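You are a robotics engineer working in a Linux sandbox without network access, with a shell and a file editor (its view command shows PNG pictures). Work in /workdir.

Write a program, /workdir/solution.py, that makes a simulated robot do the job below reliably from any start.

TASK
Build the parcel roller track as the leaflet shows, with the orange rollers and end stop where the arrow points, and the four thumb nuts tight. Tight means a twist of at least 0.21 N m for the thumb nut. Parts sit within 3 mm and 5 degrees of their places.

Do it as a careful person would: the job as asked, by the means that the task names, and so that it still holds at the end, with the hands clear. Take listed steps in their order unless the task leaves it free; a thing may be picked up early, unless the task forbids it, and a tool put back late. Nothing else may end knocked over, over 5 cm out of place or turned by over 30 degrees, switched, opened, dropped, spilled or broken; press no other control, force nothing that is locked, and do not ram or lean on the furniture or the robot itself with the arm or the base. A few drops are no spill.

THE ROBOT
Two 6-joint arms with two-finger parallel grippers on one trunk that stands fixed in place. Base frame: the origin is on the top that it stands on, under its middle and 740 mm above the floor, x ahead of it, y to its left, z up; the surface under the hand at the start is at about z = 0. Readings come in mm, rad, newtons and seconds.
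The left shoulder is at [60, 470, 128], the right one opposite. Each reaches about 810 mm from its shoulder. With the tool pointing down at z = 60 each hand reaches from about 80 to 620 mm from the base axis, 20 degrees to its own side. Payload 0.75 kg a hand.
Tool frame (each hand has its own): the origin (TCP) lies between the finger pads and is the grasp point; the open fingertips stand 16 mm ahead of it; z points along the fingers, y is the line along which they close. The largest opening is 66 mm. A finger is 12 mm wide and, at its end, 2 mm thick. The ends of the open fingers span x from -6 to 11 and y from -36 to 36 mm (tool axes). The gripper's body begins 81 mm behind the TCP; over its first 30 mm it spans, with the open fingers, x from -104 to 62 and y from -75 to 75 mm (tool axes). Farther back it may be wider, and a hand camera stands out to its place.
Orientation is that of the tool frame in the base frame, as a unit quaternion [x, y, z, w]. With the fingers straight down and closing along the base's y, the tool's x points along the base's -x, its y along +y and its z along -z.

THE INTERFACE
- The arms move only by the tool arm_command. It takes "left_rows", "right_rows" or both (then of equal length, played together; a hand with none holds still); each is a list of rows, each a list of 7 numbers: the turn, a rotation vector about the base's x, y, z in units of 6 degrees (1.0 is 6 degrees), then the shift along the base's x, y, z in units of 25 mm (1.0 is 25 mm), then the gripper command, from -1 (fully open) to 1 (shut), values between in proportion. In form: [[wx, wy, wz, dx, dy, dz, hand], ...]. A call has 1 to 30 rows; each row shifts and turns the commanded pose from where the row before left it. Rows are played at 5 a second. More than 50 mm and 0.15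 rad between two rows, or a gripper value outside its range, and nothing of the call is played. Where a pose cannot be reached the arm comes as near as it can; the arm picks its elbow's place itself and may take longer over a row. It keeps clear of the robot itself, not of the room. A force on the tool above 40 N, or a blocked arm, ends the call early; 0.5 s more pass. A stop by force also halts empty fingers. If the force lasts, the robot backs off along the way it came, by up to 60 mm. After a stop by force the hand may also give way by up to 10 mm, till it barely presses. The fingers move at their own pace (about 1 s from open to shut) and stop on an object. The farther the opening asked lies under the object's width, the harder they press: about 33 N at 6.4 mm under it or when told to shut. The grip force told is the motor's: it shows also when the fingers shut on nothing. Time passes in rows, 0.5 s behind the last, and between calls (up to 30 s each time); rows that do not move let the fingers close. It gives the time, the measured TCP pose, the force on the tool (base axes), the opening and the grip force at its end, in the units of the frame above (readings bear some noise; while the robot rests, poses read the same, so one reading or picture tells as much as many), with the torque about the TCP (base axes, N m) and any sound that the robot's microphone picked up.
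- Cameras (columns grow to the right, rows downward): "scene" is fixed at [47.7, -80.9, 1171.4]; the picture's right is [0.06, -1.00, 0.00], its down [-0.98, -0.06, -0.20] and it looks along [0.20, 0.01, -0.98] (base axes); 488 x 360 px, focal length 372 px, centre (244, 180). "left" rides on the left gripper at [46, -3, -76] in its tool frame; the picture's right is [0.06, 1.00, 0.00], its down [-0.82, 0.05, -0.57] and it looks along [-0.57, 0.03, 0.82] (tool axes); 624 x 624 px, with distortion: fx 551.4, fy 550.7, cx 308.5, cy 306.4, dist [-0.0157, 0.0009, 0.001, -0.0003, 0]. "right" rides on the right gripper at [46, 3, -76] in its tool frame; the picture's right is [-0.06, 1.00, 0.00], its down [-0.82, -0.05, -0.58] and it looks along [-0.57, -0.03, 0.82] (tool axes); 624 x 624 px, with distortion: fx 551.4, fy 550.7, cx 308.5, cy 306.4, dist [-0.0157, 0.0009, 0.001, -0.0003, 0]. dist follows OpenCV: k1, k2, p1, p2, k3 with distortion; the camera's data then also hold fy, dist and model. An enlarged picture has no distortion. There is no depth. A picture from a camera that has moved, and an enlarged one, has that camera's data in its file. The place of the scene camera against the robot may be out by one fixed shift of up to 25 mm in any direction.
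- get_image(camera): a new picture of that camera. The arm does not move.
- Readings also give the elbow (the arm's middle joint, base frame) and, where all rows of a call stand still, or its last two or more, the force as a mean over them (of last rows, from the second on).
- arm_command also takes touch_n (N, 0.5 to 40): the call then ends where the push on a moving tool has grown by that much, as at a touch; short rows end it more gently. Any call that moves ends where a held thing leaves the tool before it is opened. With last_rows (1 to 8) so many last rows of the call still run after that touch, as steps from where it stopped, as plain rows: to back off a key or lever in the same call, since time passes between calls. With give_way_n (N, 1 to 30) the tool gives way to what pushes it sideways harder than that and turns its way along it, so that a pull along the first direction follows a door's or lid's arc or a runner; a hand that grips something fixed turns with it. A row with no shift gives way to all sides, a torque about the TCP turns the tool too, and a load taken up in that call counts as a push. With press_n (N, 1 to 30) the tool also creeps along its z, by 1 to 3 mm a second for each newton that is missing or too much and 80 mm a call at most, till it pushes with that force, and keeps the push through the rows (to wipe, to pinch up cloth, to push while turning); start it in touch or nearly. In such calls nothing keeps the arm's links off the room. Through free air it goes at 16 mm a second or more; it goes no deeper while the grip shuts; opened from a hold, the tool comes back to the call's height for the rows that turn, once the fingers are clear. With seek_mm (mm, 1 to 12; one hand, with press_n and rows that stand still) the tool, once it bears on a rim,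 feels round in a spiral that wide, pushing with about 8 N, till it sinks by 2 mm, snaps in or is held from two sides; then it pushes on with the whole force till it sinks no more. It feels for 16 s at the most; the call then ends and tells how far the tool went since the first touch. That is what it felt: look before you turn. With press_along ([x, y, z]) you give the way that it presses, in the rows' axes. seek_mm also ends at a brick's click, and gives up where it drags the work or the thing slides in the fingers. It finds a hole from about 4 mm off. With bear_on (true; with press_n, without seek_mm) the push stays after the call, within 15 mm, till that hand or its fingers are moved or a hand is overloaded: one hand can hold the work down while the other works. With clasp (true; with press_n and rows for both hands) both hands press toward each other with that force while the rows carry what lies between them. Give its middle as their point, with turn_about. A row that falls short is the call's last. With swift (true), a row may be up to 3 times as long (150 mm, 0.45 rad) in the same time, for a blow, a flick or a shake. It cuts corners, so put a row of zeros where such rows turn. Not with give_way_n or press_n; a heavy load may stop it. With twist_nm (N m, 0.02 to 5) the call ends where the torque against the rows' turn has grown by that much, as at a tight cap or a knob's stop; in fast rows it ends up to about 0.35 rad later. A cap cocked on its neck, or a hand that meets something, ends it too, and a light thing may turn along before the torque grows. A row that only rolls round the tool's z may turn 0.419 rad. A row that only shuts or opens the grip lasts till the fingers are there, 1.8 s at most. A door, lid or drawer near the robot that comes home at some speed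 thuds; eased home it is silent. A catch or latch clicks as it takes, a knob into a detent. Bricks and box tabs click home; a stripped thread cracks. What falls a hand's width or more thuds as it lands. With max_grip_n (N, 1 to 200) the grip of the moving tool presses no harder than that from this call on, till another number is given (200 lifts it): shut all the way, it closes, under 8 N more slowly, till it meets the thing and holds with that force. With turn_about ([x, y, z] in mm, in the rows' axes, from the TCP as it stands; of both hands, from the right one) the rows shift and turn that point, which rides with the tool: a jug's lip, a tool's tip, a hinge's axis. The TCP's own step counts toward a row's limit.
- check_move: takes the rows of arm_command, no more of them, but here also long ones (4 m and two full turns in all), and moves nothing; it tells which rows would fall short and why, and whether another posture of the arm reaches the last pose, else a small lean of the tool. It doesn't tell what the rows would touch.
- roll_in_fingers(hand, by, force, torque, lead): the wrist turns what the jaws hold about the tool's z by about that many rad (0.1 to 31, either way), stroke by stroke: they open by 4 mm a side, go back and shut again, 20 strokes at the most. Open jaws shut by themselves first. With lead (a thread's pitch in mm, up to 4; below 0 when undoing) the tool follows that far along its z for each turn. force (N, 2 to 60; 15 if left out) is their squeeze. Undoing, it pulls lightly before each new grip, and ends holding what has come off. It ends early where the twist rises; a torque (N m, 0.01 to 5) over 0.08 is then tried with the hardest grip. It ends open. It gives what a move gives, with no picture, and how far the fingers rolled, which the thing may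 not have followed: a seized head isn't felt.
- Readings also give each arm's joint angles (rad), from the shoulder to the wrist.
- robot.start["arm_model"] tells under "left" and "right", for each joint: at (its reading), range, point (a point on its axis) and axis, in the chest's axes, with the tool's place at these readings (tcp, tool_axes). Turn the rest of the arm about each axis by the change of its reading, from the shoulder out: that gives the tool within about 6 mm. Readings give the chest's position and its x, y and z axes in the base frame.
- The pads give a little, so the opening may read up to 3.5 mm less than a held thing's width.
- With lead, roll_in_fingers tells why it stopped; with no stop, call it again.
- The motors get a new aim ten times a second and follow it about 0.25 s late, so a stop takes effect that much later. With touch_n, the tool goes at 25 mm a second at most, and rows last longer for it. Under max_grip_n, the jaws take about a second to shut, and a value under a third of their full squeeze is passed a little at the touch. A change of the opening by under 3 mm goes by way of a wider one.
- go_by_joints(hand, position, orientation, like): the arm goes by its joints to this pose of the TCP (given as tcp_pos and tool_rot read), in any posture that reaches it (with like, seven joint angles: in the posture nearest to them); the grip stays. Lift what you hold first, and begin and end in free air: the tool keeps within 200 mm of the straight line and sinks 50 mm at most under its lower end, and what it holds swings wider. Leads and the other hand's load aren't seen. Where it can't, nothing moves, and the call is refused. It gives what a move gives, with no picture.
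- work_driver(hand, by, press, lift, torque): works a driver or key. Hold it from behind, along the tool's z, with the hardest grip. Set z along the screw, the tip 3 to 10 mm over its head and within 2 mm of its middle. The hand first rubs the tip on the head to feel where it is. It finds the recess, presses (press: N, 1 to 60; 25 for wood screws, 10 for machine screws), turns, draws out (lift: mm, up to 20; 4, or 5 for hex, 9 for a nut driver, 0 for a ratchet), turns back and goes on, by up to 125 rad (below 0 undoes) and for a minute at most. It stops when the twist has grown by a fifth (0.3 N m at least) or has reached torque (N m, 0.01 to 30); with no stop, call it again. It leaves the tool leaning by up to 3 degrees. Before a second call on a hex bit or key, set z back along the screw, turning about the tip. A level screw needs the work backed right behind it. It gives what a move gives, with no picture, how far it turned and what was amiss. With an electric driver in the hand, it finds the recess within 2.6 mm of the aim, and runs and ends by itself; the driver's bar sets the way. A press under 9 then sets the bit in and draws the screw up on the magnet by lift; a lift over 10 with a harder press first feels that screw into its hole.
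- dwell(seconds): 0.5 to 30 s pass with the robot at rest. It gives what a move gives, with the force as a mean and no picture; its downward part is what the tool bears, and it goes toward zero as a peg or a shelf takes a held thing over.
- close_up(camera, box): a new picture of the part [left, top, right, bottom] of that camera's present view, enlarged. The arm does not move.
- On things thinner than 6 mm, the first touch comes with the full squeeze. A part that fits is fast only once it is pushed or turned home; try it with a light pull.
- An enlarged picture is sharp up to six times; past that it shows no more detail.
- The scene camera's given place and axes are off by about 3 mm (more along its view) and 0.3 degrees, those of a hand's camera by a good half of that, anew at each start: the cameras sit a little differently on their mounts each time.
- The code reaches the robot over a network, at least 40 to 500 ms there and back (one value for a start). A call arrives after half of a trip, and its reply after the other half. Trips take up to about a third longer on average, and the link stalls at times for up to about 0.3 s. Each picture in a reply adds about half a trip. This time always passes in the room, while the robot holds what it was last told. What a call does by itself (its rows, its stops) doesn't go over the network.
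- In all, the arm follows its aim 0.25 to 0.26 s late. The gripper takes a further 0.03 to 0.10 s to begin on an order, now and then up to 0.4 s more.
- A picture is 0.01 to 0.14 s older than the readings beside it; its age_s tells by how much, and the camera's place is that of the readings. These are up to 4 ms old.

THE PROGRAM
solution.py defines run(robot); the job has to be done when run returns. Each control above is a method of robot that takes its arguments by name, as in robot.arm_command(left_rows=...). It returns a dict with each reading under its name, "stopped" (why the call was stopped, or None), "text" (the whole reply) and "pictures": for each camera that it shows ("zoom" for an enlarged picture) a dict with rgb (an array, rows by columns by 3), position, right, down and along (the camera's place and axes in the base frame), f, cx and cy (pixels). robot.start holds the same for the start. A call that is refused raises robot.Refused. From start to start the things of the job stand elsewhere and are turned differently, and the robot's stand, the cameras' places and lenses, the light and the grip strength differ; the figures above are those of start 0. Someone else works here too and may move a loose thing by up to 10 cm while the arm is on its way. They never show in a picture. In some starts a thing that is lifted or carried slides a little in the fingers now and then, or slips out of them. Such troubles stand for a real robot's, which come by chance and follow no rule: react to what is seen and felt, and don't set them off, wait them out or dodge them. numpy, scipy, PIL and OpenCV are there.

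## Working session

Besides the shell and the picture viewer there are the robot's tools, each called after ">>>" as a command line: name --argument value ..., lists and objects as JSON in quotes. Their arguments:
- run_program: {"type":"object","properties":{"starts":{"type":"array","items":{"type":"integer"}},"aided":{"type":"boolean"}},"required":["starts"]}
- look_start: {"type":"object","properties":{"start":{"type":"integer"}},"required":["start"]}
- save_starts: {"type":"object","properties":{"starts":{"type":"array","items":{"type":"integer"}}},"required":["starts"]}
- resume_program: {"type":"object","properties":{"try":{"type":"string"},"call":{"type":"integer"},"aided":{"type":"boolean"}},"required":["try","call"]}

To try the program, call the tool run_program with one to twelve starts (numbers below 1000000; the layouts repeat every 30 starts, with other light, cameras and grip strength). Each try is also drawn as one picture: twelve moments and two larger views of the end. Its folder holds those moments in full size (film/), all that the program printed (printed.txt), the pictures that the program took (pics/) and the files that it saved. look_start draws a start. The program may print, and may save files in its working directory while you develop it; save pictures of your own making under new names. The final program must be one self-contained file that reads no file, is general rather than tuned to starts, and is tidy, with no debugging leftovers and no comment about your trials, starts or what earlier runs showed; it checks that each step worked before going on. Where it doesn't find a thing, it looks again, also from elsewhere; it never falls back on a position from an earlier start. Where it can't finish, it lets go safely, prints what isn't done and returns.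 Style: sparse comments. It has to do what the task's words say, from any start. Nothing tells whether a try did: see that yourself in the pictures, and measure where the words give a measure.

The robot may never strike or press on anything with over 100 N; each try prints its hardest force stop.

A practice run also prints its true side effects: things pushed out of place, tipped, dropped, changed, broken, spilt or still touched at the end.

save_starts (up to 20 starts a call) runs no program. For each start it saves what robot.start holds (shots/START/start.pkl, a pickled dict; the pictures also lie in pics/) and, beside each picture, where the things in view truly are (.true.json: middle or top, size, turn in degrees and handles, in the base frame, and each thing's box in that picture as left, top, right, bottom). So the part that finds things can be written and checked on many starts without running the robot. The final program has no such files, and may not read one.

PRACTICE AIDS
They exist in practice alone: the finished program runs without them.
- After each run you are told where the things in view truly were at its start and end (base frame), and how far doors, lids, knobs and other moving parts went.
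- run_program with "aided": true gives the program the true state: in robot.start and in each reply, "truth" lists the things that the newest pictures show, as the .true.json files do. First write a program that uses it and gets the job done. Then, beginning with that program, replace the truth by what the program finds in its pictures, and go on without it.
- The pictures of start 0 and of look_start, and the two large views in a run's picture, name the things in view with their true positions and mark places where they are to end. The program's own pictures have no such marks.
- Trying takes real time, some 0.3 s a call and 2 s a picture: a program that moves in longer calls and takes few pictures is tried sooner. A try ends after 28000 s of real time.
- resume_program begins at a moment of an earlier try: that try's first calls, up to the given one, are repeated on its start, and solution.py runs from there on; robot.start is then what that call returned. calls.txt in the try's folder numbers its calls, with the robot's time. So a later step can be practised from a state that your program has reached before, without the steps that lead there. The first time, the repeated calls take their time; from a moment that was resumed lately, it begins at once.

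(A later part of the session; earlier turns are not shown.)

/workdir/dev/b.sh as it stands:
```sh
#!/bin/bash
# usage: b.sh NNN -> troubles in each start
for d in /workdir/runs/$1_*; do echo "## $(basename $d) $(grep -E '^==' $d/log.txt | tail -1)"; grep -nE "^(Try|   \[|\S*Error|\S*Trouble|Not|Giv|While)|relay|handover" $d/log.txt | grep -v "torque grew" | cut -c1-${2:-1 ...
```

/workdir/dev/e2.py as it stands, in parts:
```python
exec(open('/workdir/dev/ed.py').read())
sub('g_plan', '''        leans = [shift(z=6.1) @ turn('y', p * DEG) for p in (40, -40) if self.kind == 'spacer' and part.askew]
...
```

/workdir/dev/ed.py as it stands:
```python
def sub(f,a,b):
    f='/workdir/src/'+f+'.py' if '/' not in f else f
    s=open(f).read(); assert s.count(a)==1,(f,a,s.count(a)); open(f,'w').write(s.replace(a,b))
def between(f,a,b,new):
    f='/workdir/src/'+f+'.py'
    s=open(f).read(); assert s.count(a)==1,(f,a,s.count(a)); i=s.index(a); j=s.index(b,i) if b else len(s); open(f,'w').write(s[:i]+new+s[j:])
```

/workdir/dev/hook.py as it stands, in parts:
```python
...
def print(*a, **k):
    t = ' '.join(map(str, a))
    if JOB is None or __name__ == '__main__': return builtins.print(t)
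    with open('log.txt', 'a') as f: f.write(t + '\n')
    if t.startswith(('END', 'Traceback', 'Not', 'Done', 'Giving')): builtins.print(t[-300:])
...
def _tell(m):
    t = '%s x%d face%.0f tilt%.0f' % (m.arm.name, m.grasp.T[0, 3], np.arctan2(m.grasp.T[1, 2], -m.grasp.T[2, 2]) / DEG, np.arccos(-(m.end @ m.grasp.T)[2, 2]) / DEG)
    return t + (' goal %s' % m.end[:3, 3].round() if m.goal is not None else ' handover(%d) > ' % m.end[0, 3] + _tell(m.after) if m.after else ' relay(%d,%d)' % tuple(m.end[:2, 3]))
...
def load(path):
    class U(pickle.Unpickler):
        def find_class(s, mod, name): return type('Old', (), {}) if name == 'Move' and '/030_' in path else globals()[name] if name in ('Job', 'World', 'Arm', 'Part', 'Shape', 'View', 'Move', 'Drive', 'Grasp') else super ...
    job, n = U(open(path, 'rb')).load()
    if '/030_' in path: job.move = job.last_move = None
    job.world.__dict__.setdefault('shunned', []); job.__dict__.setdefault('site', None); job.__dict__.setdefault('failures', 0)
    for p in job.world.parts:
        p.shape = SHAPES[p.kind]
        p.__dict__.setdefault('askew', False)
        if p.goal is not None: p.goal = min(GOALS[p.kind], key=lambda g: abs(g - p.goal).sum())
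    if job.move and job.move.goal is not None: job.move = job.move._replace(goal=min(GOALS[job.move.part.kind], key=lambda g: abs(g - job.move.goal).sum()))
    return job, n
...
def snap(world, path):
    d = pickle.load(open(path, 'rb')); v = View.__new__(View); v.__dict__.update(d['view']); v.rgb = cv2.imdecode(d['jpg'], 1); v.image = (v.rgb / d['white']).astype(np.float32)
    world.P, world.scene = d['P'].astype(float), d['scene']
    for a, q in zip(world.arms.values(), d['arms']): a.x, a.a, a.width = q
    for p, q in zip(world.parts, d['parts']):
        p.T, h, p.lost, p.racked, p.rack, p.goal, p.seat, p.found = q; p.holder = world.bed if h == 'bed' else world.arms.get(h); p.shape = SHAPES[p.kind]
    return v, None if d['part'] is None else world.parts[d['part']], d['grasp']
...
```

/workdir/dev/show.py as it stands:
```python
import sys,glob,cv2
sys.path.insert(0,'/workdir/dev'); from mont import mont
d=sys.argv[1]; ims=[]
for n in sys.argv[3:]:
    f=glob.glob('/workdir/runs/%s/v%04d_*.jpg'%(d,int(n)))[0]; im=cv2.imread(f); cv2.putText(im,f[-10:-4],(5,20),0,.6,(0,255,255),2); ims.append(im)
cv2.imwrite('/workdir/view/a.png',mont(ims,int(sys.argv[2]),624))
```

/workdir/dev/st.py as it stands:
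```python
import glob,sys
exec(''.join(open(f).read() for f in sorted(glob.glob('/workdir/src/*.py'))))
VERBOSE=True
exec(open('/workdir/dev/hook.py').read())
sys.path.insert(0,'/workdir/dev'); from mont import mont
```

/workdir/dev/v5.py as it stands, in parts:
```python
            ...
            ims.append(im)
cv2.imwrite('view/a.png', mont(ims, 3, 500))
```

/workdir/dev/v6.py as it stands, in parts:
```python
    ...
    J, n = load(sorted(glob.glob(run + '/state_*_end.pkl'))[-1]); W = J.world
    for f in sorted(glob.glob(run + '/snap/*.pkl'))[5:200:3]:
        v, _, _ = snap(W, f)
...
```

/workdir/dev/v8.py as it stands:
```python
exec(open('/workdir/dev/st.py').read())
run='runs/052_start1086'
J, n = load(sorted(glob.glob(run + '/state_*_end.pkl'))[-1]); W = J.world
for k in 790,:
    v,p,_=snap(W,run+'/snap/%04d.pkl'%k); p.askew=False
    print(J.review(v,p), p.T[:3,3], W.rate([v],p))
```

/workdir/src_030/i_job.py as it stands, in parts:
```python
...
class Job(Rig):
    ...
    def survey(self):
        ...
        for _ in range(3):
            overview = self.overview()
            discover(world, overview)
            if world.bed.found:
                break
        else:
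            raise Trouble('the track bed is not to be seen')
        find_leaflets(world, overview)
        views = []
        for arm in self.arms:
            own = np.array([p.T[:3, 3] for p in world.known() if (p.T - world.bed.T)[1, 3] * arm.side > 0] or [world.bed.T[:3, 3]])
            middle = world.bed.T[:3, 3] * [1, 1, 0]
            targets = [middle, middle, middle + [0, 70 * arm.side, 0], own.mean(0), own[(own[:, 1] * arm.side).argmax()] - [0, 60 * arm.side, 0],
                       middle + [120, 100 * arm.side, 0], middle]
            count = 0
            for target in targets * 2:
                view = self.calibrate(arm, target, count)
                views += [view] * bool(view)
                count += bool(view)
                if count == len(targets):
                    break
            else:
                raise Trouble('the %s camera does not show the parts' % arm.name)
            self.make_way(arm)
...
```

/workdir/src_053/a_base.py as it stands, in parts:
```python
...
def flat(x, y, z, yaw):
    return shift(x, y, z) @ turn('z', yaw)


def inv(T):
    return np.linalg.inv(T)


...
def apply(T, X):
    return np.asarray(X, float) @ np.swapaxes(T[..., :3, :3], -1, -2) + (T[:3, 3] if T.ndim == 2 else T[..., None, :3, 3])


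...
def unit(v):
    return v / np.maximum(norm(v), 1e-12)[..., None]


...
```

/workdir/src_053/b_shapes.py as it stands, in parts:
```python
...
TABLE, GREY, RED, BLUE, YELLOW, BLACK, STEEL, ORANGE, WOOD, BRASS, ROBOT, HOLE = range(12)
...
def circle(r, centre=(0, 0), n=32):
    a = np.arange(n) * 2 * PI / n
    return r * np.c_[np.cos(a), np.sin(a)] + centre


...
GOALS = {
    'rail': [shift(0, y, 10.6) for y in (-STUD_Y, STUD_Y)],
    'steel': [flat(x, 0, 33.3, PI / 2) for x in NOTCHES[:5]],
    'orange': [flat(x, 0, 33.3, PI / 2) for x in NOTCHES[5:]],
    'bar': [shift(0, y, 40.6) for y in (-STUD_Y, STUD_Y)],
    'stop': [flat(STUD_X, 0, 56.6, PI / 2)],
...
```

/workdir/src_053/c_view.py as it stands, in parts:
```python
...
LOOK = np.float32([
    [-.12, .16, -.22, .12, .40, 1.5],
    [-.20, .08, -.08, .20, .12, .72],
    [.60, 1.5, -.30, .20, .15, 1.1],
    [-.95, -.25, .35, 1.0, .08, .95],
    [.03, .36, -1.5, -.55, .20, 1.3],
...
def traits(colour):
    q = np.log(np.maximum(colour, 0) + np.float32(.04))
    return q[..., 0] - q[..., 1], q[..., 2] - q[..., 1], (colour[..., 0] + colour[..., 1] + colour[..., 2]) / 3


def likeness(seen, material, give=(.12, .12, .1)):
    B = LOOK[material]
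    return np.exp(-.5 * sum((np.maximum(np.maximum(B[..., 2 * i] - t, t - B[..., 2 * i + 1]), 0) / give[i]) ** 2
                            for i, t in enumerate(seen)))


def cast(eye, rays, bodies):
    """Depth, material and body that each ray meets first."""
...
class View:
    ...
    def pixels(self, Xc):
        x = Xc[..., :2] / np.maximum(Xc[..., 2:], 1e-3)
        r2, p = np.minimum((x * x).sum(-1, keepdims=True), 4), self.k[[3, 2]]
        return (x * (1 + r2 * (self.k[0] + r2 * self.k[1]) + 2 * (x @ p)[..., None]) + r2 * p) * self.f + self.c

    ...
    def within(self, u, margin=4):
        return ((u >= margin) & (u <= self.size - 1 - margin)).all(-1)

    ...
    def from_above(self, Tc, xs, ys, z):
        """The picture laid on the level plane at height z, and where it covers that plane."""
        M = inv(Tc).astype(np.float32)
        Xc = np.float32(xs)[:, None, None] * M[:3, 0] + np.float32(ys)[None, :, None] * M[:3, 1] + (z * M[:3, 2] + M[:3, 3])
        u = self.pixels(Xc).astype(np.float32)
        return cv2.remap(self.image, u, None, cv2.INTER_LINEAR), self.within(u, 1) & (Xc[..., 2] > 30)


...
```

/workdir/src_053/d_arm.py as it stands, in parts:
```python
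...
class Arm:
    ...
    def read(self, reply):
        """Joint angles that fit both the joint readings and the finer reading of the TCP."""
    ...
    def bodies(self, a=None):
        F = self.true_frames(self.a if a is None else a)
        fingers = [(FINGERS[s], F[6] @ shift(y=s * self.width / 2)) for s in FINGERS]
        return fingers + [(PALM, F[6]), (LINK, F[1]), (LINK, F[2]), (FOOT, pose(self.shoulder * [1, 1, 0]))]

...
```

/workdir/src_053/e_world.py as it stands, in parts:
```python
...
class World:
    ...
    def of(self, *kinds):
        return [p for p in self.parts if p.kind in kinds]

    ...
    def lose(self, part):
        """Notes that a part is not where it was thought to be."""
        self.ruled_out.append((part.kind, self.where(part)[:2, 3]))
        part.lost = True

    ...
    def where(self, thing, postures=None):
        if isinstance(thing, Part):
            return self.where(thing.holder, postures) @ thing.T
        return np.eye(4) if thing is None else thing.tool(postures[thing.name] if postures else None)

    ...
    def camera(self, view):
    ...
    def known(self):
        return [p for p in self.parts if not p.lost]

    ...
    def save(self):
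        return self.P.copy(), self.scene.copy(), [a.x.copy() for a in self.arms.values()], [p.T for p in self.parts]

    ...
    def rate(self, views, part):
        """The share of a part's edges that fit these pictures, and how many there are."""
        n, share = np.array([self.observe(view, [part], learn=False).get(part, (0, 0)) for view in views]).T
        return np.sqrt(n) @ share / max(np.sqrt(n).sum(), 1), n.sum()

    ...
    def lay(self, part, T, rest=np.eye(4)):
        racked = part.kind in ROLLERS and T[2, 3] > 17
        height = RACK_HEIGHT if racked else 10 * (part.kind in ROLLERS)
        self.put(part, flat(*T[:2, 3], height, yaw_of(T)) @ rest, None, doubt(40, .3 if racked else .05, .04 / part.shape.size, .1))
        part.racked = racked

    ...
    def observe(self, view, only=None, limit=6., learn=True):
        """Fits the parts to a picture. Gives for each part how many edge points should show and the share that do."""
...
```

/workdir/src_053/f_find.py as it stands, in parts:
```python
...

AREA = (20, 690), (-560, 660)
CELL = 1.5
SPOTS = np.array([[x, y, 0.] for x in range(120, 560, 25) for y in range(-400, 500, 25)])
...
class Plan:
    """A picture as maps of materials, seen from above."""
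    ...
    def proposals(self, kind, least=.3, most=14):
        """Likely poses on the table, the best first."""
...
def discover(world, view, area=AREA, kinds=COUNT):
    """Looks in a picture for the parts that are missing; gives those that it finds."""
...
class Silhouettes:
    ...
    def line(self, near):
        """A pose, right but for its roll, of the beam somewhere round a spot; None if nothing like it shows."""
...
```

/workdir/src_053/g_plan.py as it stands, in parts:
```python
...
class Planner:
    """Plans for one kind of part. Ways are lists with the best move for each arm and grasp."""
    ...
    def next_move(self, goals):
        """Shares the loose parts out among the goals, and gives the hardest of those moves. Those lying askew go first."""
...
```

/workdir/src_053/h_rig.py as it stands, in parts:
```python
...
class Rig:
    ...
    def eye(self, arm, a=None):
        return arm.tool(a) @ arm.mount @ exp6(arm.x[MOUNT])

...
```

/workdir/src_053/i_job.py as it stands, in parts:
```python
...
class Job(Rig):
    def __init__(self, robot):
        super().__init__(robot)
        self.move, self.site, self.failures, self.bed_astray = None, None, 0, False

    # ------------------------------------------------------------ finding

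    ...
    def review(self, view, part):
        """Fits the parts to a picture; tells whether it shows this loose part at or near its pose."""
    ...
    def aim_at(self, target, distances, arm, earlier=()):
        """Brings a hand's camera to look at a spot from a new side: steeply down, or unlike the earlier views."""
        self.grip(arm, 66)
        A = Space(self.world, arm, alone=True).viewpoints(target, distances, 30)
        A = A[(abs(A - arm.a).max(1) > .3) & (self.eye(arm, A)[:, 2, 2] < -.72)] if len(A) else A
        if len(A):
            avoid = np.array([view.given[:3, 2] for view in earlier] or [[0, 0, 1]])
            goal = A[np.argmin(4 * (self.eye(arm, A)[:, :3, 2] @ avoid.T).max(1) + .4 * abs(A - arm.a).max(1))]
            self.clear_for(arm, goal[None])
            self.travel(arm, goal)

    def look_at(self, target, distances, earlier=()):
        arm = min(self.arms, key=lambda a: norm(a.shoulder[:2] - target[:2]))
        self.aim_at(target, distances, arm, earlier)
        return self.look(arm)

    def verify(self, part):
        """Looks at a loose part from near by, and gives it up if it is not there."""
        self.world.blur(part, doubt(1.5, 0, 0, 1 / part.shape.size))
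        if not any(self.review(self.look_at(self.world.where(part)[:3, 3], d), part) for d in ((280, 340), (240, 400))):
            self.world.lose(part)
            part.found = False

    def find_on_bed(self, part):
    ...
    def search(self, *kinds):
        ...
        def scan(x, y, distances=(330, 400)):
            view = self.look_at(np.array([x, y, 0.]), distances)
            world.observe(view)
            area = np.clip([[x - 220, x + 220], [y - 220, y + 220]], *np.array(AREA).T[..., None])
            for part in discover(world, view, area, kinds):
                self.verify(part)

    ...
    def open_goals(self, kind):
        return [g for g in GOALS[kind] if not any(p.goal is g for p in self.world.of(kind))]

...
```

View /workdir/runs/053_start200/film.png

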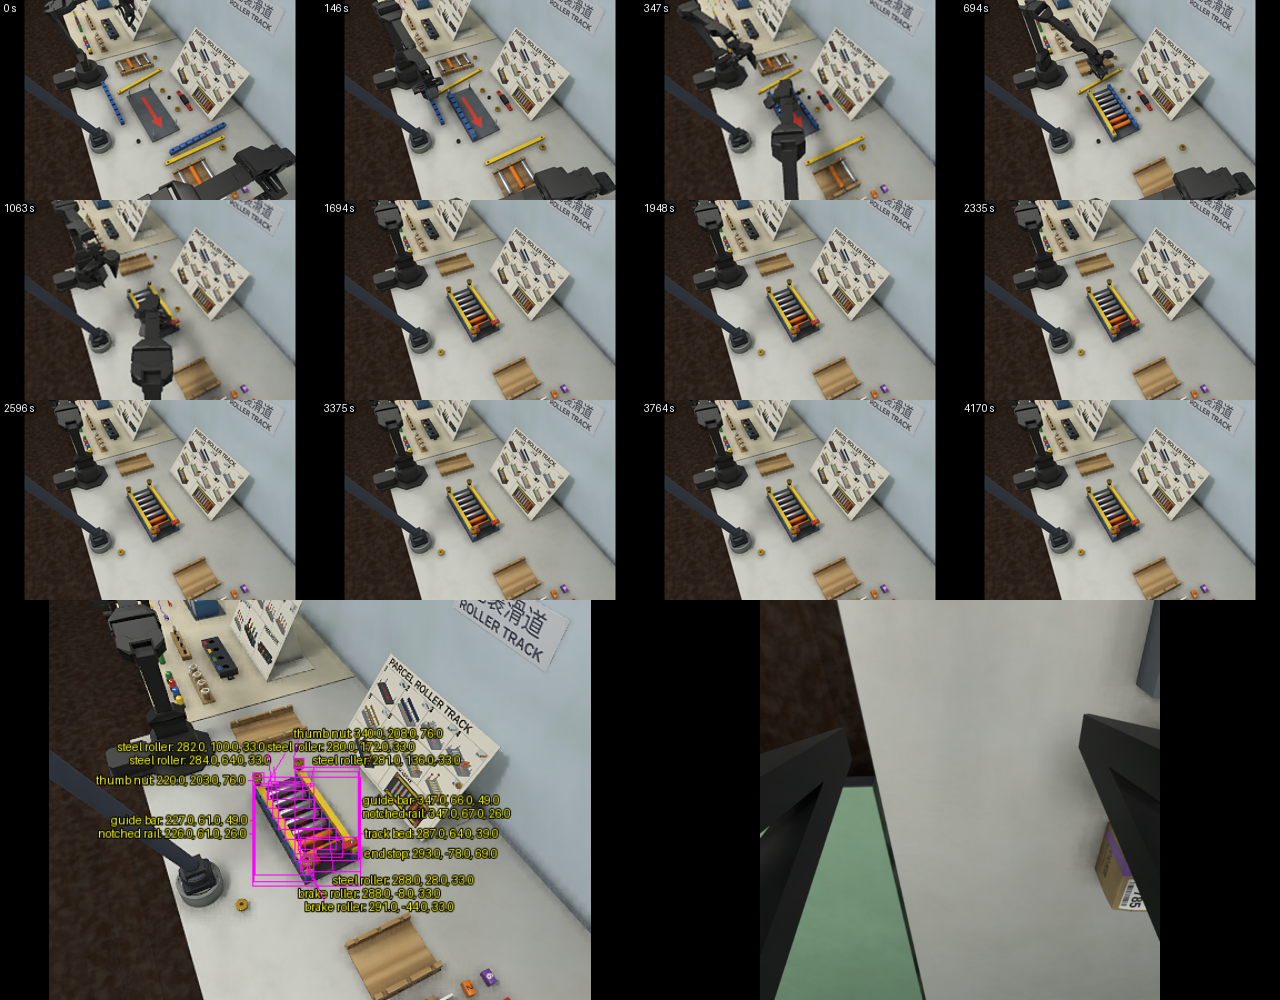

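```bash
cd /workdir && sed -n 709,782p runs/053_start200/log.txt | cut -c1-190; ls runs/053_start200/v1[0-1]*_s.jpg; cat > dev/v9.py <<'E'
exec(open('/workdir/dev/st.py').read())
run='runs/053_start200'
J, n = load(sorted(glob.glob(run + '/state_*_end.pkl'))[-1]); W = J.world
f=sorted(glob.glob(run+'/v10*_s.jpg'))[-1]; k=int(f[-10:-6])
v,p,_=snap(W,run+'/snap/%04d.pkl'%k)
pl=Plan(v,W.camera(v)[0],((-100,690),(-560,660)))
print([(T[:2,3].round(),round(s,2)) for T,s in pl.proposals('nut')])
im,_=v.from_above(W.camera(v)[0],np.arange(-150,700.),np.arange(-600,700.),0)
im=np.clip(im*180,0,255).astype(np.uint8)[::-1,::-1,::-1].copy()
for x in range(-100,700,100): cv2.line(im,(0,699-x),(20,699-x),(0,0,255)); cv2.putText(im,str(x),(22,703-x),0,.4,(0,0,255))
cv2.imwrite('view/a.png',im)
E
python3 dev/v9.py
```

```text
   v967 l sh0.81 bed(285.8 63.2 -87.56) nut 55:0.97 off[-0.02 -0.1  -0.03  0.09 -0.09 -0.  ] low:
== nut call 967 t 1460 lost []
  pick nut at [416.  20.  -0.] cost 14.1: left x-2 face0 tilt10 relay(155,-60)
      g971 z76.0 e[ 0.18 -0.19  0.38] r[-0.11  0.03 -0.2 ] f[1. 0. 2.]
   v972 l sh0.74 bed(286.1 63.3 -87.50) nut 67:0.76 low:
      g974 z39.8 e[ 0.37  0.43 -1.63] r[-0.03  0.19  0.31] f[ 0. -0.  1.]
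   v975 l sh0.62 bed(286.1 63.3 -87.50) nut 85:0.77 low:
      g976 z25.7 e[-0.21  0.28 -0.  ] r[0.03 0.15 0.37] f[-3.  4.  0.]
      g977 z19.8 e[-0.41  0.71 -0.67] r[ 0.2   0.19 -0.09] f[-3.  3.  1.]
      g978 z19.8 e[ 1.4  -1.39  1.63] r[-0.49 -0.36 -0.09] f[ 3. -3. -1.]
      g979 z19.8 e[-0.41  0.09  0.28] r[ 0.    0.15 -0.08] f[-2.  2.  0.]
   width 24.90
      rise981 z84.9 f[ 1. -2. -3.]
   v982 l sh0.74 bed(286.2 63.3 -87.49) nut 68:0.96 slid[ 1.9  -0.33  1.13  0.25 -0.15  0.05] sd[0.66 0.39 0.69 0.35 0.42 0.14] low:
      g987 z52.9 e[0.48 0.01 0.32] r[-0.13  0.19  0.22] f[ 0. -0.  1.]
      g989 z30.9 e[ 0.65 -0.07  0.1 ] r[-0.17  0.17 -0.07] f[ 0. -0.  2.]
      g990 z22.9 e[ 0.4   0.52 -0.51] r[-0.09  0.24 -0.13] f[ 0. -1.  1.]
      g991 z18.9 e[ 1.08 -1.24  1.38] r[-0.51  0.08 -0.16] f[-1.  1.  1.]
      g992 z17.9 e[ 1.17 -1.12  2.06] r[-0.41 -0.21 -0.07] f[-1.  0.  4.]
      g993 z16.9 e[ 1.17 -1.12  3.06] r[-0.41 -0.21 -0.07] f[ 1. -1.  8.]
      rise995 z74.3 f[-0.  0. -2.]
   v997 l sh0.69 bed(286.2 63.3 -87.49) nut 69:0.72 low:
== nut call 997 t 1506 lost []
  pick nut at [157. -61.   0.] cost 4.7: right x0 face0 tilt0 goal [142.  60.  69.]
      g1003 z76.0 e[0.19 0.54 0.13] r[ 0.11 -0.16 -0.07] f[0. 1. 0.]
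   v1004 r sh0.76 bed(286.2 63.3 -87.49) nut 47:0.91 low:
      g1006 z39.0 e[ 0.15 -0.12 -0.24] r[-0.36 -0.03  0.09] f[-0.  0.  2.]
   v1007 r sh0.57 bed(286.2 63.3 -87.48) nut 63:0.76 low:
      g1008 z25.0 e[ 1.14 -0.3  -0.36] r[ 0.05 -0.07  0.33] f[-1. -0.  1.]
      g1009 z19.0 e[-0.01  0.33  1.57] r[ 0.01 -0.11 -0.13] f[0. 1. 2.]
   width 24.90
      rise1011 z84.2 f[ 1.  1. -2.]
Trying again: the thumb nut is not to be seen in the fingers
   [1013] arm_command stopped=stopped in row 1 (right hand): the held thing left the tool | 
Trying again: the left arm stopped in row 1 (right hand): the held thing left the tool; the commanded pose is now the measured one
      rise1017 z110.7 f[-0.  1. -2.]
      rise1018 z115.7 f[ 0. -0. -2.]
== nut call 1019 t 1543 lost ['nut']
   v1022 r sh0.67 bed(286.2 63.3 -87.50)  low:rai0.13
   v1025 r sh0.49 bed(286.2 63.3 -87.50)  low:bar0.30 ora0.10
   v1038 s sh0.70 bed(286.2 63.3 -87.51)  low:bed0.36 ora0.32
   acquire nut True [ 68. -85.  -0.]
   v1042 r sh0.63 bed(286.3 63.3 -87.50) nut 33:0.00 low:nut0.00
   acquire nut False [ 68. -85.  -0.]
   v1045 r sh0.57 bed(286.3 63.3 -87.50) nut 31:0.00 low:rai0.50 nut0.00
   acquire nut False [ 68. -85.  -0.]
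   v1048 l sh0.00 bed(286.3 63.3 -87.50)  low:
   v1051 r sh0.00 bed(286.3 63.3 -87.50)  low:
   v1054 l sh0.54 bed(286.3 63.3 -87.51)  low:rai0.32 ste0.17 ste0.28 nut0.41
   v1057 l sh0.58 bed(286.3 63.3 -87.50)  low:
   v1060 r sh0.67 bed(286.3 63.3 -87.51)  low:
   v1063 l sh0.72 bed(286.3 63.3 -87.51)  low:rai0.41
   v1066 r sh0.00 bed(286.3 63.3 -87.51)  low:
   v1069 l sh0.00 bed(286.3 63.3 -87.51)  low:
   v1072 r sh0.00 bed(286.3 63.3 -87.51)  low:
   v1075 r sh0.29 bed(286.3 63.3 -87.51)  low:
   v1078 l sh0.60 bed(286.3 63.3 -87.51)  low:ste0.16
   v1081 r sh0.00 bed(286.3 63.3 -87.51)  low:
   v1084 l sh0.57 bed(286.3 63.4 -87.51)  low:bar0.18 ora0.28 ste0.48 ste0.37
   v1087 l sh0.00 bed(286.3 63.4 -87.51)  low:
   v1090 l sh0.32 bed(286.3 63.4 -87.51)  low:
   v1093 l sh0.67 bed(286.3 63.4 -87.51)  low:rai0.50 ste0.44 ste0.33 ste0.30
   acquire nut False [ 68. -85.  -0.]
   v1096 l sh0.63 bed(286.3 63.4 -87.51)  low:rai0.36
   v1099 r sh0.71 bed(286.3 63.4 -87.51)  low:ste0.26
   acquire nut False [ 68. -85.  -0.]
   v1102 r sh0.61 bed(286.2 63.4 -87.52)  low:
   v1105 l sh0.51 bed(286.3 63.4 -87.52)  low:
   v1108 r sh0.00 bed(286.3 63.4 -87.52)  low:
Trying again: the thumb nut is not to be found
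== nut call 1110 t 1678 lost ['nut']
   v1123 s sh0.75 bed(286.3 63.4 -87.52)  low:bed0.36
   acquire nut True [ 68. -85.  -0.]
   v1127 r sh0.60 bed(286.3 63.4 -87.52) nut 33:0.00 low:nut0.00
runs/053_start200/v1038_s.jpg
runs/053_start200/v1123_s.jpg
[(array([ 68., -84.]), np.float64(0.89)), (array([236., 265.]), np.float64(0.82)), (array([365., 272.]), np.float64(0.81)), (array([251., -40.]), np.float64(0.62)), (array([266., -35.]), np.float64(0.51)), (array([370., -18.]), np.float64(0.48)), (array([ 418., -449.]), np.float64(0.45)), (array([228., 217.]), np.float64(0.44)), (array([359., 223.]), np.float64(0.43)), (array([272.,   8.]), np.float64(0.39)), (array([246.,   1.]), np.float64(0.33)), (array([239.,  97.]), np.float64(0.3))]
```

View /workdir/view/a.png

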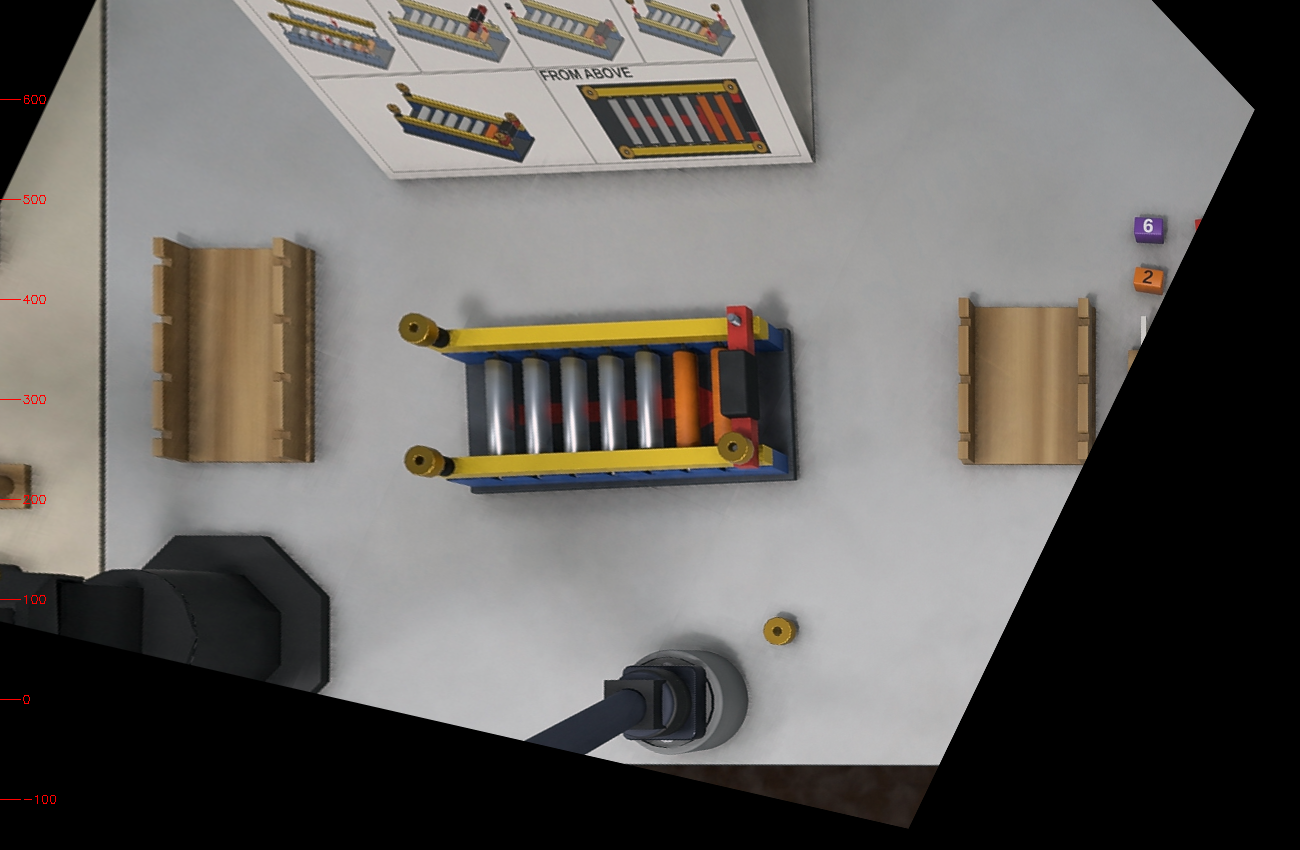

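```bash
cd /workdir && python3 dev/show.py 053_start200 3 1022 1025 1042 1045 1093 1099
```

```text
(no output)
```

View /workdir/view/a.png

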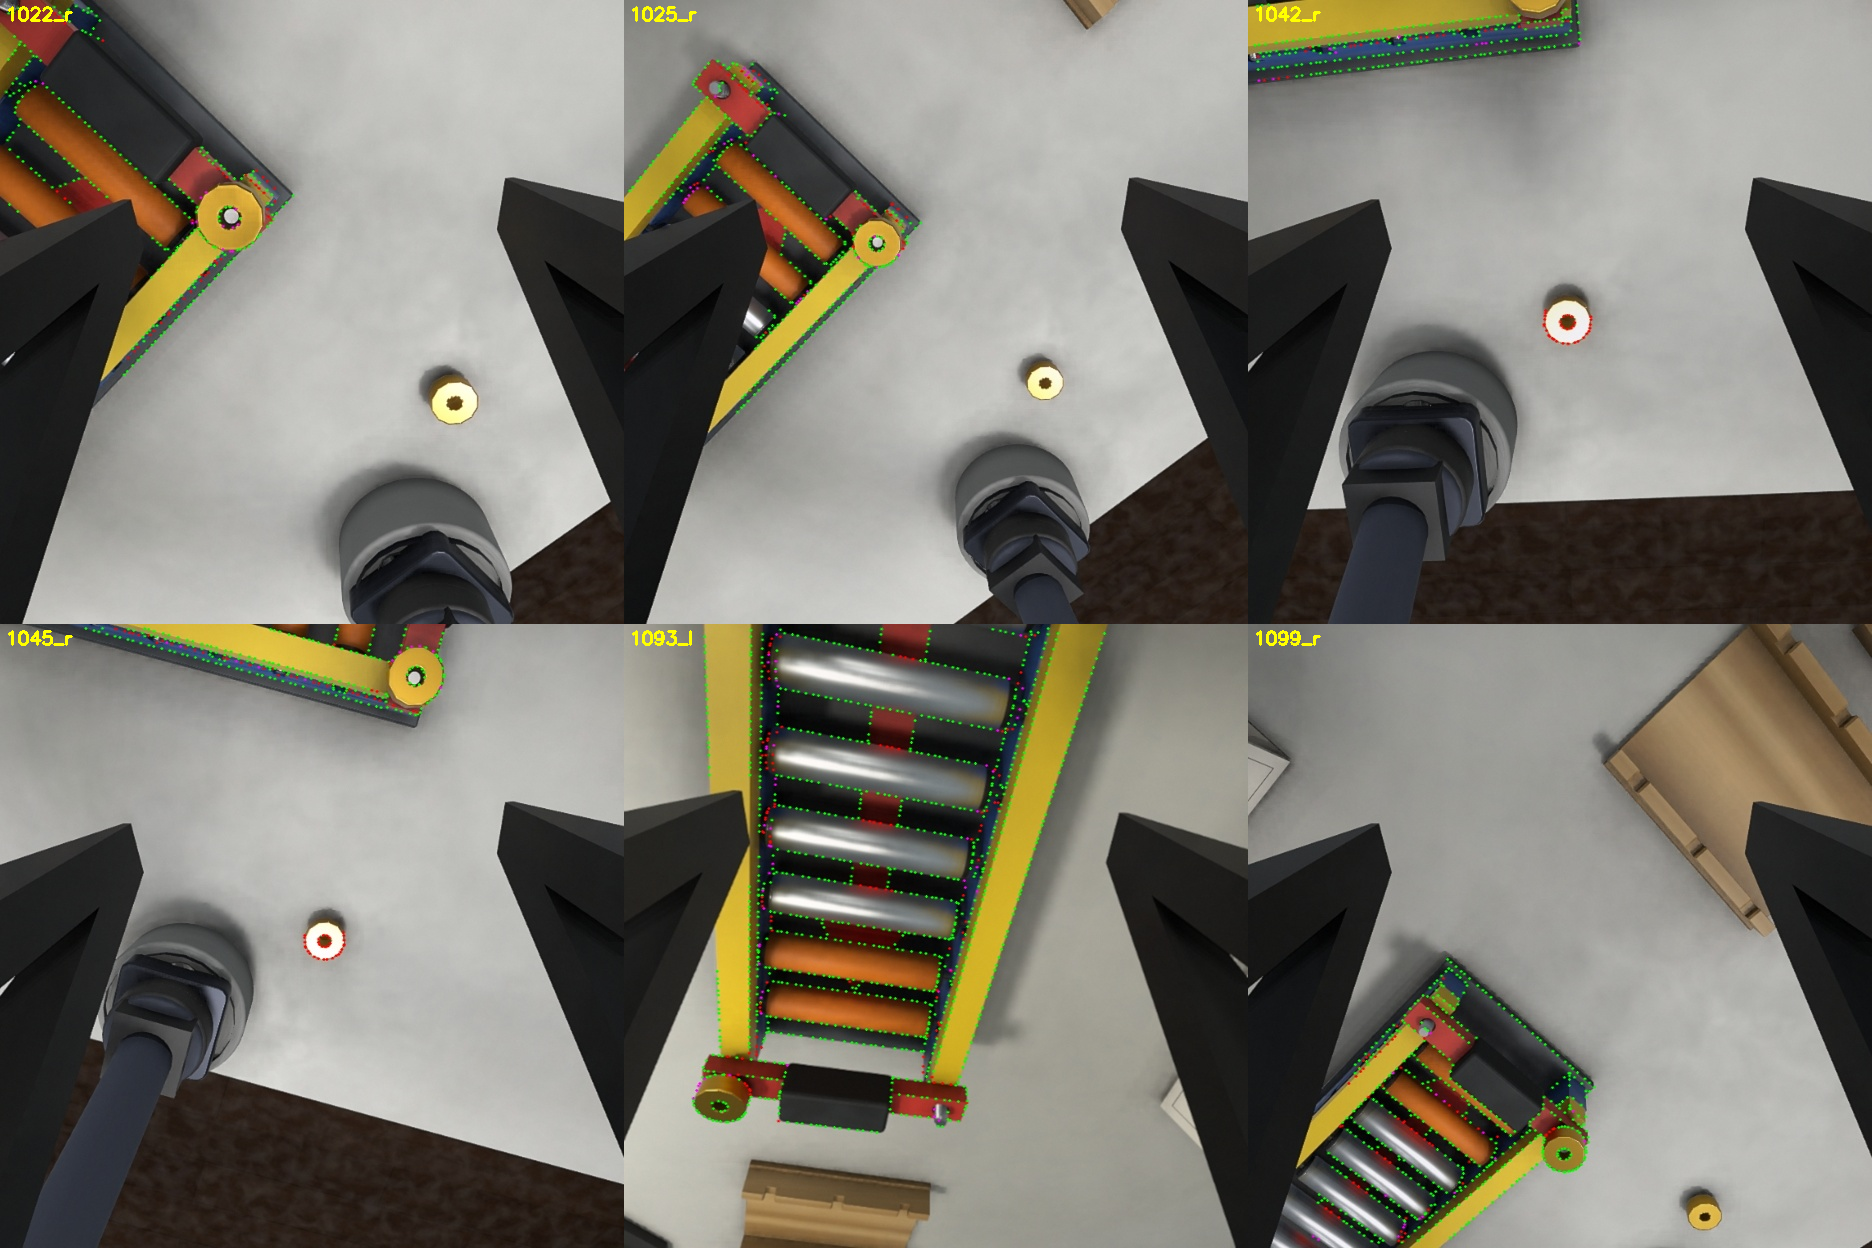

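```bash
cd /workdir && cat > dev/v10.py <<'E'
exec(open('/workdir/dev/st.py').read())
rows=[]
ring=np.c_[np.vstack([circle(8,n=8),circle(11,n=8)]),np.full(16,15.)]
for run in sorted(glob.glob('runs/05[23]_*')):
    J, n = load(sorted(glob.glob(run + '/state_*_end.pkl'))[-1]); W = J.world
    for f in sorted(glob.glob(run + '/snap/*.pkl'))[8:260]:
        v,_,_=snap(W,f)
        Tc=W.camera(v)[0]; K=W.known(); B=None
        for nut in W.of('nut'):
            if nut.lost: continue
            T=W.where(nut,v.postures); X=apply(T,ring); u=v.pixels(apply(inv(Tc),X))
            if not v.within(u).all() or apply(inv(Tc),X)[:,2].min()<30: continue
            B=B or W.bodies(K,v.postures)
            ok=cast(Tc[:3,3],X-Tc[:3,3],B)[2]==K.index(nut)
            if ok.sum()<10: continue
            i=u[ok].round().astype(int); c=np.median(v.image[i[:,1],i[:,0]],0); raw=np.median(v.rgb[i[:,1],i[:,0]],0)
            d=unit(Tc[:3,3]-T[:3,3])
            rows.append((int(run.split('start')[1]),int(f[-8:-4]),*traits(c),*raw,likeness(traits(c),BRASS),np.degrees(np.arccos(d[2])),isinstance(nut.holder,Arm)))
R=np.array(rows,float); np.save('view/glare.npy',R)
print(len(R))
for a,b in (0,.3),(.3,.5),(.5,.7),(.7,.8),(.8,.9),(.9,1),(1,1.1),(1.1,1.2),(1.2,1.3),(1.3,1.4),(1.4,1.6),(1.6,3):
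    k=(R[:,4]>=a)&(R[:,4]<b)
    if k.sum(): print(a,b,k.sum(),'r',np.percentile(R[k,2],[5,50,95]),'b',np.percentile(R[k,3],[5,50,95]),'raw',np.median(R[k,5:8],0),'like',np.percentile(R[k,8],[5,25,50]))
k=(R[:,8]<.5)&(R[:,4]>1.05); print(R[k][:70])
E
time python3 dev/v10.py
```

```text
1912
0 0.3 149 r [0.15 0.2  0.24] b [-1.12 -1.   -0.62] raw [57.  47.  13.5] like [0.99 1.   1.  ]
0.3 0.5 1221 r [0.14 0.2  0.25] b [-1.02 -0.87 -0.45] raw [91. 76. 29.] like [0.7 1.  1. ]
0.5 0.7 398 r [0.12 0.22 0.26] b [-1.01 -0.86 -0.38] raw [117.   94.5  38. ] like [0.36 1.   1.  ]
0.7 0.8 38 r [0.17 0.23 0.24] b [-1.01 -0.98 -0.55] raw [178.5  146.75  52.5 ] like [0.85 1.   1.  ]
0.8 0.9 37 r [0.03 0.22 0.25] b [-1.01 -0.93 -0.15] raw [202.5 167.   61. ] like [0. 1. 1.]
0.9 1 38 r [0.04 0.22 0.24] b [-1.01 -0.94 -0.08] raw [212.75 173.25  63.5 ] like [0. 1. 1.]
1 1.1 15 r [0.07 0.2  0.24] b [-0.99 -0.91 -0.51] raw [231.5 197.5  69.5] like [0.56 0.92 1.  ]
1.1 1.2 4 r [0.07 0.13 0.21] b [-0.76 -0.5  -0.45] raw [244.25 220.25 131.25] like [0.58 0.67 0.83]
1.2 1.3 4 r [0.01 0.05 0.12] b [-0.4  -0.34 -0.03] raw [254.   254.5  179.25] like [0.01 0.05 0.19]
1.3 1.4 8 r [0.   0.01 0.08] b [-0.59 -0.01  0.01] raw [247.  238.5 230.5] like [0. 0. 0.]
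[[1004.     54.      0.06   -0.29    1.24  254.    254.    195.      0.07   63.36    0.  ]
 [1086.   1292.      0.04   -0.4     1.27  254.    255.    163.5     0.31   35.31    0.  ]
 [ 125.   1133.      0.01    0.02    1.36  254.5   254.5   251.      0.     35.05    0.  ]
 [ 197.   1009.      0.05   -0.45    1.32  250.    236.5   141.5     0.49   25.82    0.  ]
 [ 198.    518.      0.13   -0.38    1.22  240.    211.5   136.      0.37   68.31    0.  ]
 [ 200.   1042.      0.01   -0.01    1.31  241.    239.    231.      0.     16.81    0.  ]
 [ 200.   1045.      0.     -0.01    1.34  254.5   254.    247.      0.     16.75    0.  ]
 [ 200.   1127.      0.01   -0.      1.31  237.    235.    229.5     0.     16.79    0.  ]
 [ 200.   1130.      0.01   -0.02    1.34  244.    241.    232.5     0.     17.03    0.  ]
 [ 200.   1212.      0.      0.01    1.29  255.    255.    252.5     0.     16.97    0.  ]
 [ 200.   1215.      0.01   -0.01    1.33  240.    238.    230.      0.     16.88    0.  ]
 [ 202.   1046.      0.08   -0.39    1.1   247.    241.    160.      0.34   19.69    0.  ]]
real	0m42.324s
user	0m28.636s
sys	0m1.512s
```

```bash
cd /workdir && python3 - <<'E'
exec(open('/workdir/dev/ed.py').read())
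sub('c_view', """    B = LOOK[material]
    return np.exp(-.5 * sum((np.maximum(np.maximum(B[..., 2 * i] - t, t - B[..., 2 * i + 1]), 0) / give[i]) ** 2
                            for i, t in enumerate(seen)))
""", """    B = LOOK[material]
    off = sum((np.maximum(np.maximum(B[..., 2 * i] - t, t - B[..., 2 * i + 1]), 0) / give[i]) ** 2 for i, t in enumerate(seen))
    glare = np.clip((seen[2] - 1.1) / .15, 0, 1) * (material == BRASS)
    return np.maximum(np.exp(-.5 * off), glare)
""")
sub('i_job', """        if not any(self.review(self.look_at(self.world.where(part)[:3, 3], d), part) for d in ((280, 340), (240, 400))):
            self.world.lose(part)
            part.found = False
""", """        views = []
        for distances in (280, 340), (240, 400), (300, 360):
            views.append(self.look_at(self.world.where(part)[:3, 3], distances, views))
            if self.review(views[-1], part):
                return
        self.world.lose(part)
        part.found = False
""")
sub('i_job', """            goal = A[np.argmin(4 * (self.eye(arm, A)[:, :3, 2] @ avoid.T).max(1) + .4 * abs(A - arm.a).max(1))]
""", """            cost = 4 * (self.eye(arm, A)[:, :3, 2] @ avoid.T).max(1) + .4 * abs(A - arm.a).max(1)
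            goal = A[np.argmin(cost + self.rng.uniform(0, .4, len(A)))]
""")
sub('i_job', """        self.move, self.site, self.failures, self.bed_astray = None, None, 0, False
""", """        self.move, self.site, self.failures, self.bed_astray = None, None, 0, False
        self.rng = np.random.default_rng(0)
""")
sub('i_job', """            area = np.clip([[x - 220, x + 220], [y - 220, y + 220]], *np.array(AREA).T[..., None])
""", """            area = np.clip([[x - 220, x + 220], [y - 220, y + 220]], *np.array(REACH).T[..., None])
""")
sub('f_find', """AREA = (20, 690), (-560, 660)
""", """# The ranges of x and y in which parts are laid out, and those in which a stray one is looked for.
AREA, REACH = ((20, 690), (-560, 660)), ((-50, 720), (-560, 660))
""")
s=open('dev/hook.py').read()
s=s.replace("job.__dict__.setdefault('failures', 0)","job.__dict__.setdefault('failures', 0); job.__dict__.setdefault('rng', np.random.default_rng(0))")
open('dev/hook.py','w').write(s)
E
cat > dev/v11.py <<'E'
exec(open('/workdir/dev/st.py').read())
run='runs/053_start200'
J, n = load(sorted(glob.glob(run + '/state_*_end.pkl'))[-1]); W = J.world
for k in 1042,1045,1127:
    v,p,_=snap(W,run+'/snap/%04d.pkl'%k)
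    print(k,J.review(v,p), p.T[:3,3], p.T[2,2], W.rate([v],p))
for k in 1022,1025:
    v,p,_=snap(W,run+'/snap/%04d.pkl'%k); W.ruled_out=[]
    print(k,[(q.T[:3,3],q.T[2,2]) for q in discover(W,v,((-50,380),(-280,160)),['nut'])])
v,p,_=snap(W,run+'/snap/1042.pkl'); J.review(v,p)
for q in W.parts:
    if q.goal is not None: q.goal = min(GOALS[q.kind], key=lambda g: abs(g - q.goal).sum())
m=Planner(W,'nut').next_move(J.open_goals('nut')); print(m.cost,_tell(m))
E
python3 dev/v11.py; cat dev/x9.py; cat dev/xx.py; dev/b.sh 035 170 | grep -A12 start26
```

```text
1042 True [ 68.44 -85.2   -0.  ] 0.9999999999757658 (np.float64(0.7038451183466198), np.float64(28.0))
1045 True [ 67.56 -85.92  15.  ] -0.9999999999642076 (np.float64(0.7936191218001915), np.float64(30.0))
1127 True [ 67.47 -85.3   15.  ] -0.9999999997255794 (np.float64(0.6743339329450356), np.float64(34.0))
1022 []
1025 []
5.332456173254251 right x0 face0 tilt0 goal [142.  60.  69.]

_pl = Job.place
DROPS = {'spacer': 0, 'nut': 8}
_rng = np.random.default_rng(SEED)
def _drop(s, move):
    part, arm = move.part, move.arm
    if arm.held and DROPS.get(part.kind) and len(s.open_goals(part.kind)) <= (2 if part.kind == 'spacer' else 3):
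        DROPS[part.kind] -= 1
        space = Space(s.world, arm); goal = s.target(100)[:3, 3]; bed = s.world.where(s.world.bed)
        for _ in range(500):
            p = np.r_[_rng.uniform(200, 480), _rng.uniform(-250, 250), _rng.uniform(60, 150)]
            over = (abs(apply(inv(bed), p))[:2] < [190, 110]).all()
            T = flat(*p, _rng.uniform(0, 2 * PI)) @ turn('y', _rng.uniform(-1.4, 1.4)) @ DOWN
            a = arm.solve(T)
            if over == OVER and arm.room(a) > .1 and min(space.clearance(a, 66)) > 15: break
        s.travel(arm, a); print('DROP', part.kind, p.round(), 'tilt %.0f' % (np.arccos(-T[2, 2]) / DEG))
        s.grip(arm, 60); s.rise(arm, 20); s.grip(arm, 0)
        raise Trouble('dropped for practice')
    _pl(s, move)
Job.place = _drop
def EXPERIMENT(job):
    for arm in job.arms: arm.read(job.robot.start); arm.drive.resume()
    job.build(); print('Left', job.finish())

SEED=2; OVER=False; RESUME='/workdir/runs/038_start21/state_0709_spacer.pkl'

_pl = Job.place
DROPS = {'spacer': 0, 'nut': 8}
_rng = np.random.default_rng(SEED)
def _drop(s, move):
    part, arm = move.part, move.arm
    if arm.held and DROPS.get(part.kind) and len(s.open_goals(part.kind)) <= (2 if part.kind == 'spacer' else 3):
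        DROPS[part.kind] -= 1
        space = Space(s.world, arm); goal = s.target(100)[:3, 3]; bed = s.world.where(s.world.bed)
        for _ in range(500):
            p = np.r_[_rng.uniform(200, 480), _rng.uniform(-250, 250), _rng.uniform(60, 150)]
            over = (abs(apply(inv(bed), p))[:2] < [190, 110]).all()
            T = flat(*p, _rng.uniform(0, 2 * PI)) @ turn('y', _rng.uniform(-1.4, 1.4)) @ DOWN
            a = arm.solve(T)
            if over == OVER and arm.room(a) > .1 and min(space.clearance(a, 66)) > 15: break
        s.travel(arm, a); print('DROP', part.kind, p.round(), 'tilt %.0f' % (np.arccos(-T[2, 2]) / DEG))
        s.grip(arm, 60); s.rise(arm, 20); s.grip(arm, 0)
        raise Trouble('dropped for practice')
    _pl(s, move)
Job.place = _drop
def EXPERIMENT(job):
    for arm in job.arms: arm.read(job.robot.start); arm.drive.resume()
    job.build(); print('Left', job.finish())
## 035_start26 == nut call 2451 t 4091 lost ['nut']
398:  pick stop at [439. 106.  -0.] cost 12.6: left x0 face0 tilt10 relay(140,-60)
491:  pick spacer at [ 480. -294.   -0.] cost 12.9: right x0 face0 tilt10 relay(140,75)
634:  pick nut at [376.  12.  -0.] cost 14.4: right x4 face0 tilt20 relay(110,-195)
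663:   [860] arm_command stopped=stopped in row 1 (right hand): the held thing left the tool | 
664:Trying again: the right arm stopped in row 1 (right hand): the held thing left the tool; the commanded pose is now the measured one
687:Trying again: the thumb nut is not where it was
722:Trying again: a thumb nut is not to be found
734:Trying again: the thumb nut is not where it was
768:Trying again: a thumb nut is not to be found
787:Trying again: the thumb nut is not where it was
822:Trying again: a thumb nut is not to be found
902:Trying again: the thumb nut does not go in
```

```bash
cd /workdir && cat > dev/v11.py <<'E'
exec(open('/workdir/dev/st.py').read())
run='runs/053_start200'
J, n = load(sorted(glob.glob(run + '/state_*_end.pkl'))[-1]); W = J.world
for k in 1022,1025,1042,1099:
    v,p,_=snap(W,run+'/snap/%04d.pkl'%k); W.ruled_out=[]
    Tc=W.camera(v)[0]
    pl=Plan(v,Tc,((-50,380),(-280,160)))
    print(k,[(T[:2,3].round(),round(s,2)) for T,s in pl.proposals('nut')])
    u=v.pixels(apply(inv(Tc),np.array([[68+9,-85,15.],[68-9,-85,15.]]))).round().astype(int)
    print([np.array(traits(v.image[b,a])) for a,b in u], v.rgb[u[:,1],u[:,0]])
    W.lay(p,flat(68,-85,0,0)); W.observe(v,[p]); print(W.rate([v],p))
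E
python3 dev/v11.py
```

```text
1022 [(array([ 68., -86.]), np.float64(0.49)), (array([262., -38.]), np.float64(0.46)), (array([294., -36.]), np.float64(0.4)), (array([235., -68.]), np.float64(0.39)), (array([313.,   2.]), np.float64(0.39)), (array([312., -36.]), np.float64(0.37)), (array([331., -34.]), np.float64(0.36)), (array([232.,   5.]), np.float64(0.35)), (array([234., -82.]), np.float64(0.35)), (array([278., -40.]), np.float64(0.33)), (array([234., -49.]), np.float64(0.31)), (array([217., -67.]), np.float64(0.31))]
[array([ 0.  , -0.21,  1.21], dtype=float32), array([ 0.  , -0.31,  1.18], dtype=float32)] [[255 255 202]
 [255 255 182]]
(np.float64(0.5999324732919302), np.float64(49.0))
1025 [(array([366., -42.]), np.float64(0.56)), (array([262., -38.]), np.float64(0.56)), (array([260.,   0.]), np.float64(0.56)), (array([ 68., -85.]), np.float64(0.55)), (array([229., -72.]), np.float64(0.45)), (array([277., -38.]), np.float64(0.44)), (array([362.,  30.]), np.float64(0.42)), (array([292., -37.]), np.float64(0.41)), (array([307., -40.]), np.float64(0.4)), (array([326., -36.]), np.float64(0.38)), (array([223.,  86.]), np.float64(0.33))]
[array([-0.  , -0.24,  1.22], dtype=float32), array([-0.  , -0.25,  1.22], dtype=float32)] [[252 251 193]
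 [252 251 190]]
(np.float64(0.3744243946730465), np.float64(49.0))
1042 [(array([ 68., -85.]), np.float64(0.75)), (array([240.,  56.]), np.float64(0.58))]
[array([ 0.01, -0.04,  1.3 ], dtype=float32), array([0.01, 0.03, 1.33], dtype=float32)] [[242 239 224]
 [241 238 240]]
(np.float64(0.4989928447776743), np.float64(33.0))
1099 [(array([ 68., -85.]), np.float64(0.83)), (array([190., -43.]), np.float64(0.75)), (array([346., -14.]), np.float64(0.51)), (array([211., -20.]), np.float64(0.51)), (array([206.,  92.]), np.float64(0.47)), (array([244.,   5.]), np.float64(0.43)), (array([346., -72.]), np.float64(0.33)), (array([342.,  78.]), np.float64(0.32)), (array([310.,   8.]), np.float64(0.32)), (array([208.,  52.]), np.float64(0.31)), (array([337.,  92.]), np.float64(0.3))]
[array([ 0.18, -0.92,  0.89], dtype=float32), array([ 0.18, -0.91,  0.89], dtype=float32)] [[221 184  68]
 [222 185  69]]
(np.float64(0.930183774632703), np.float64(49.0))
```

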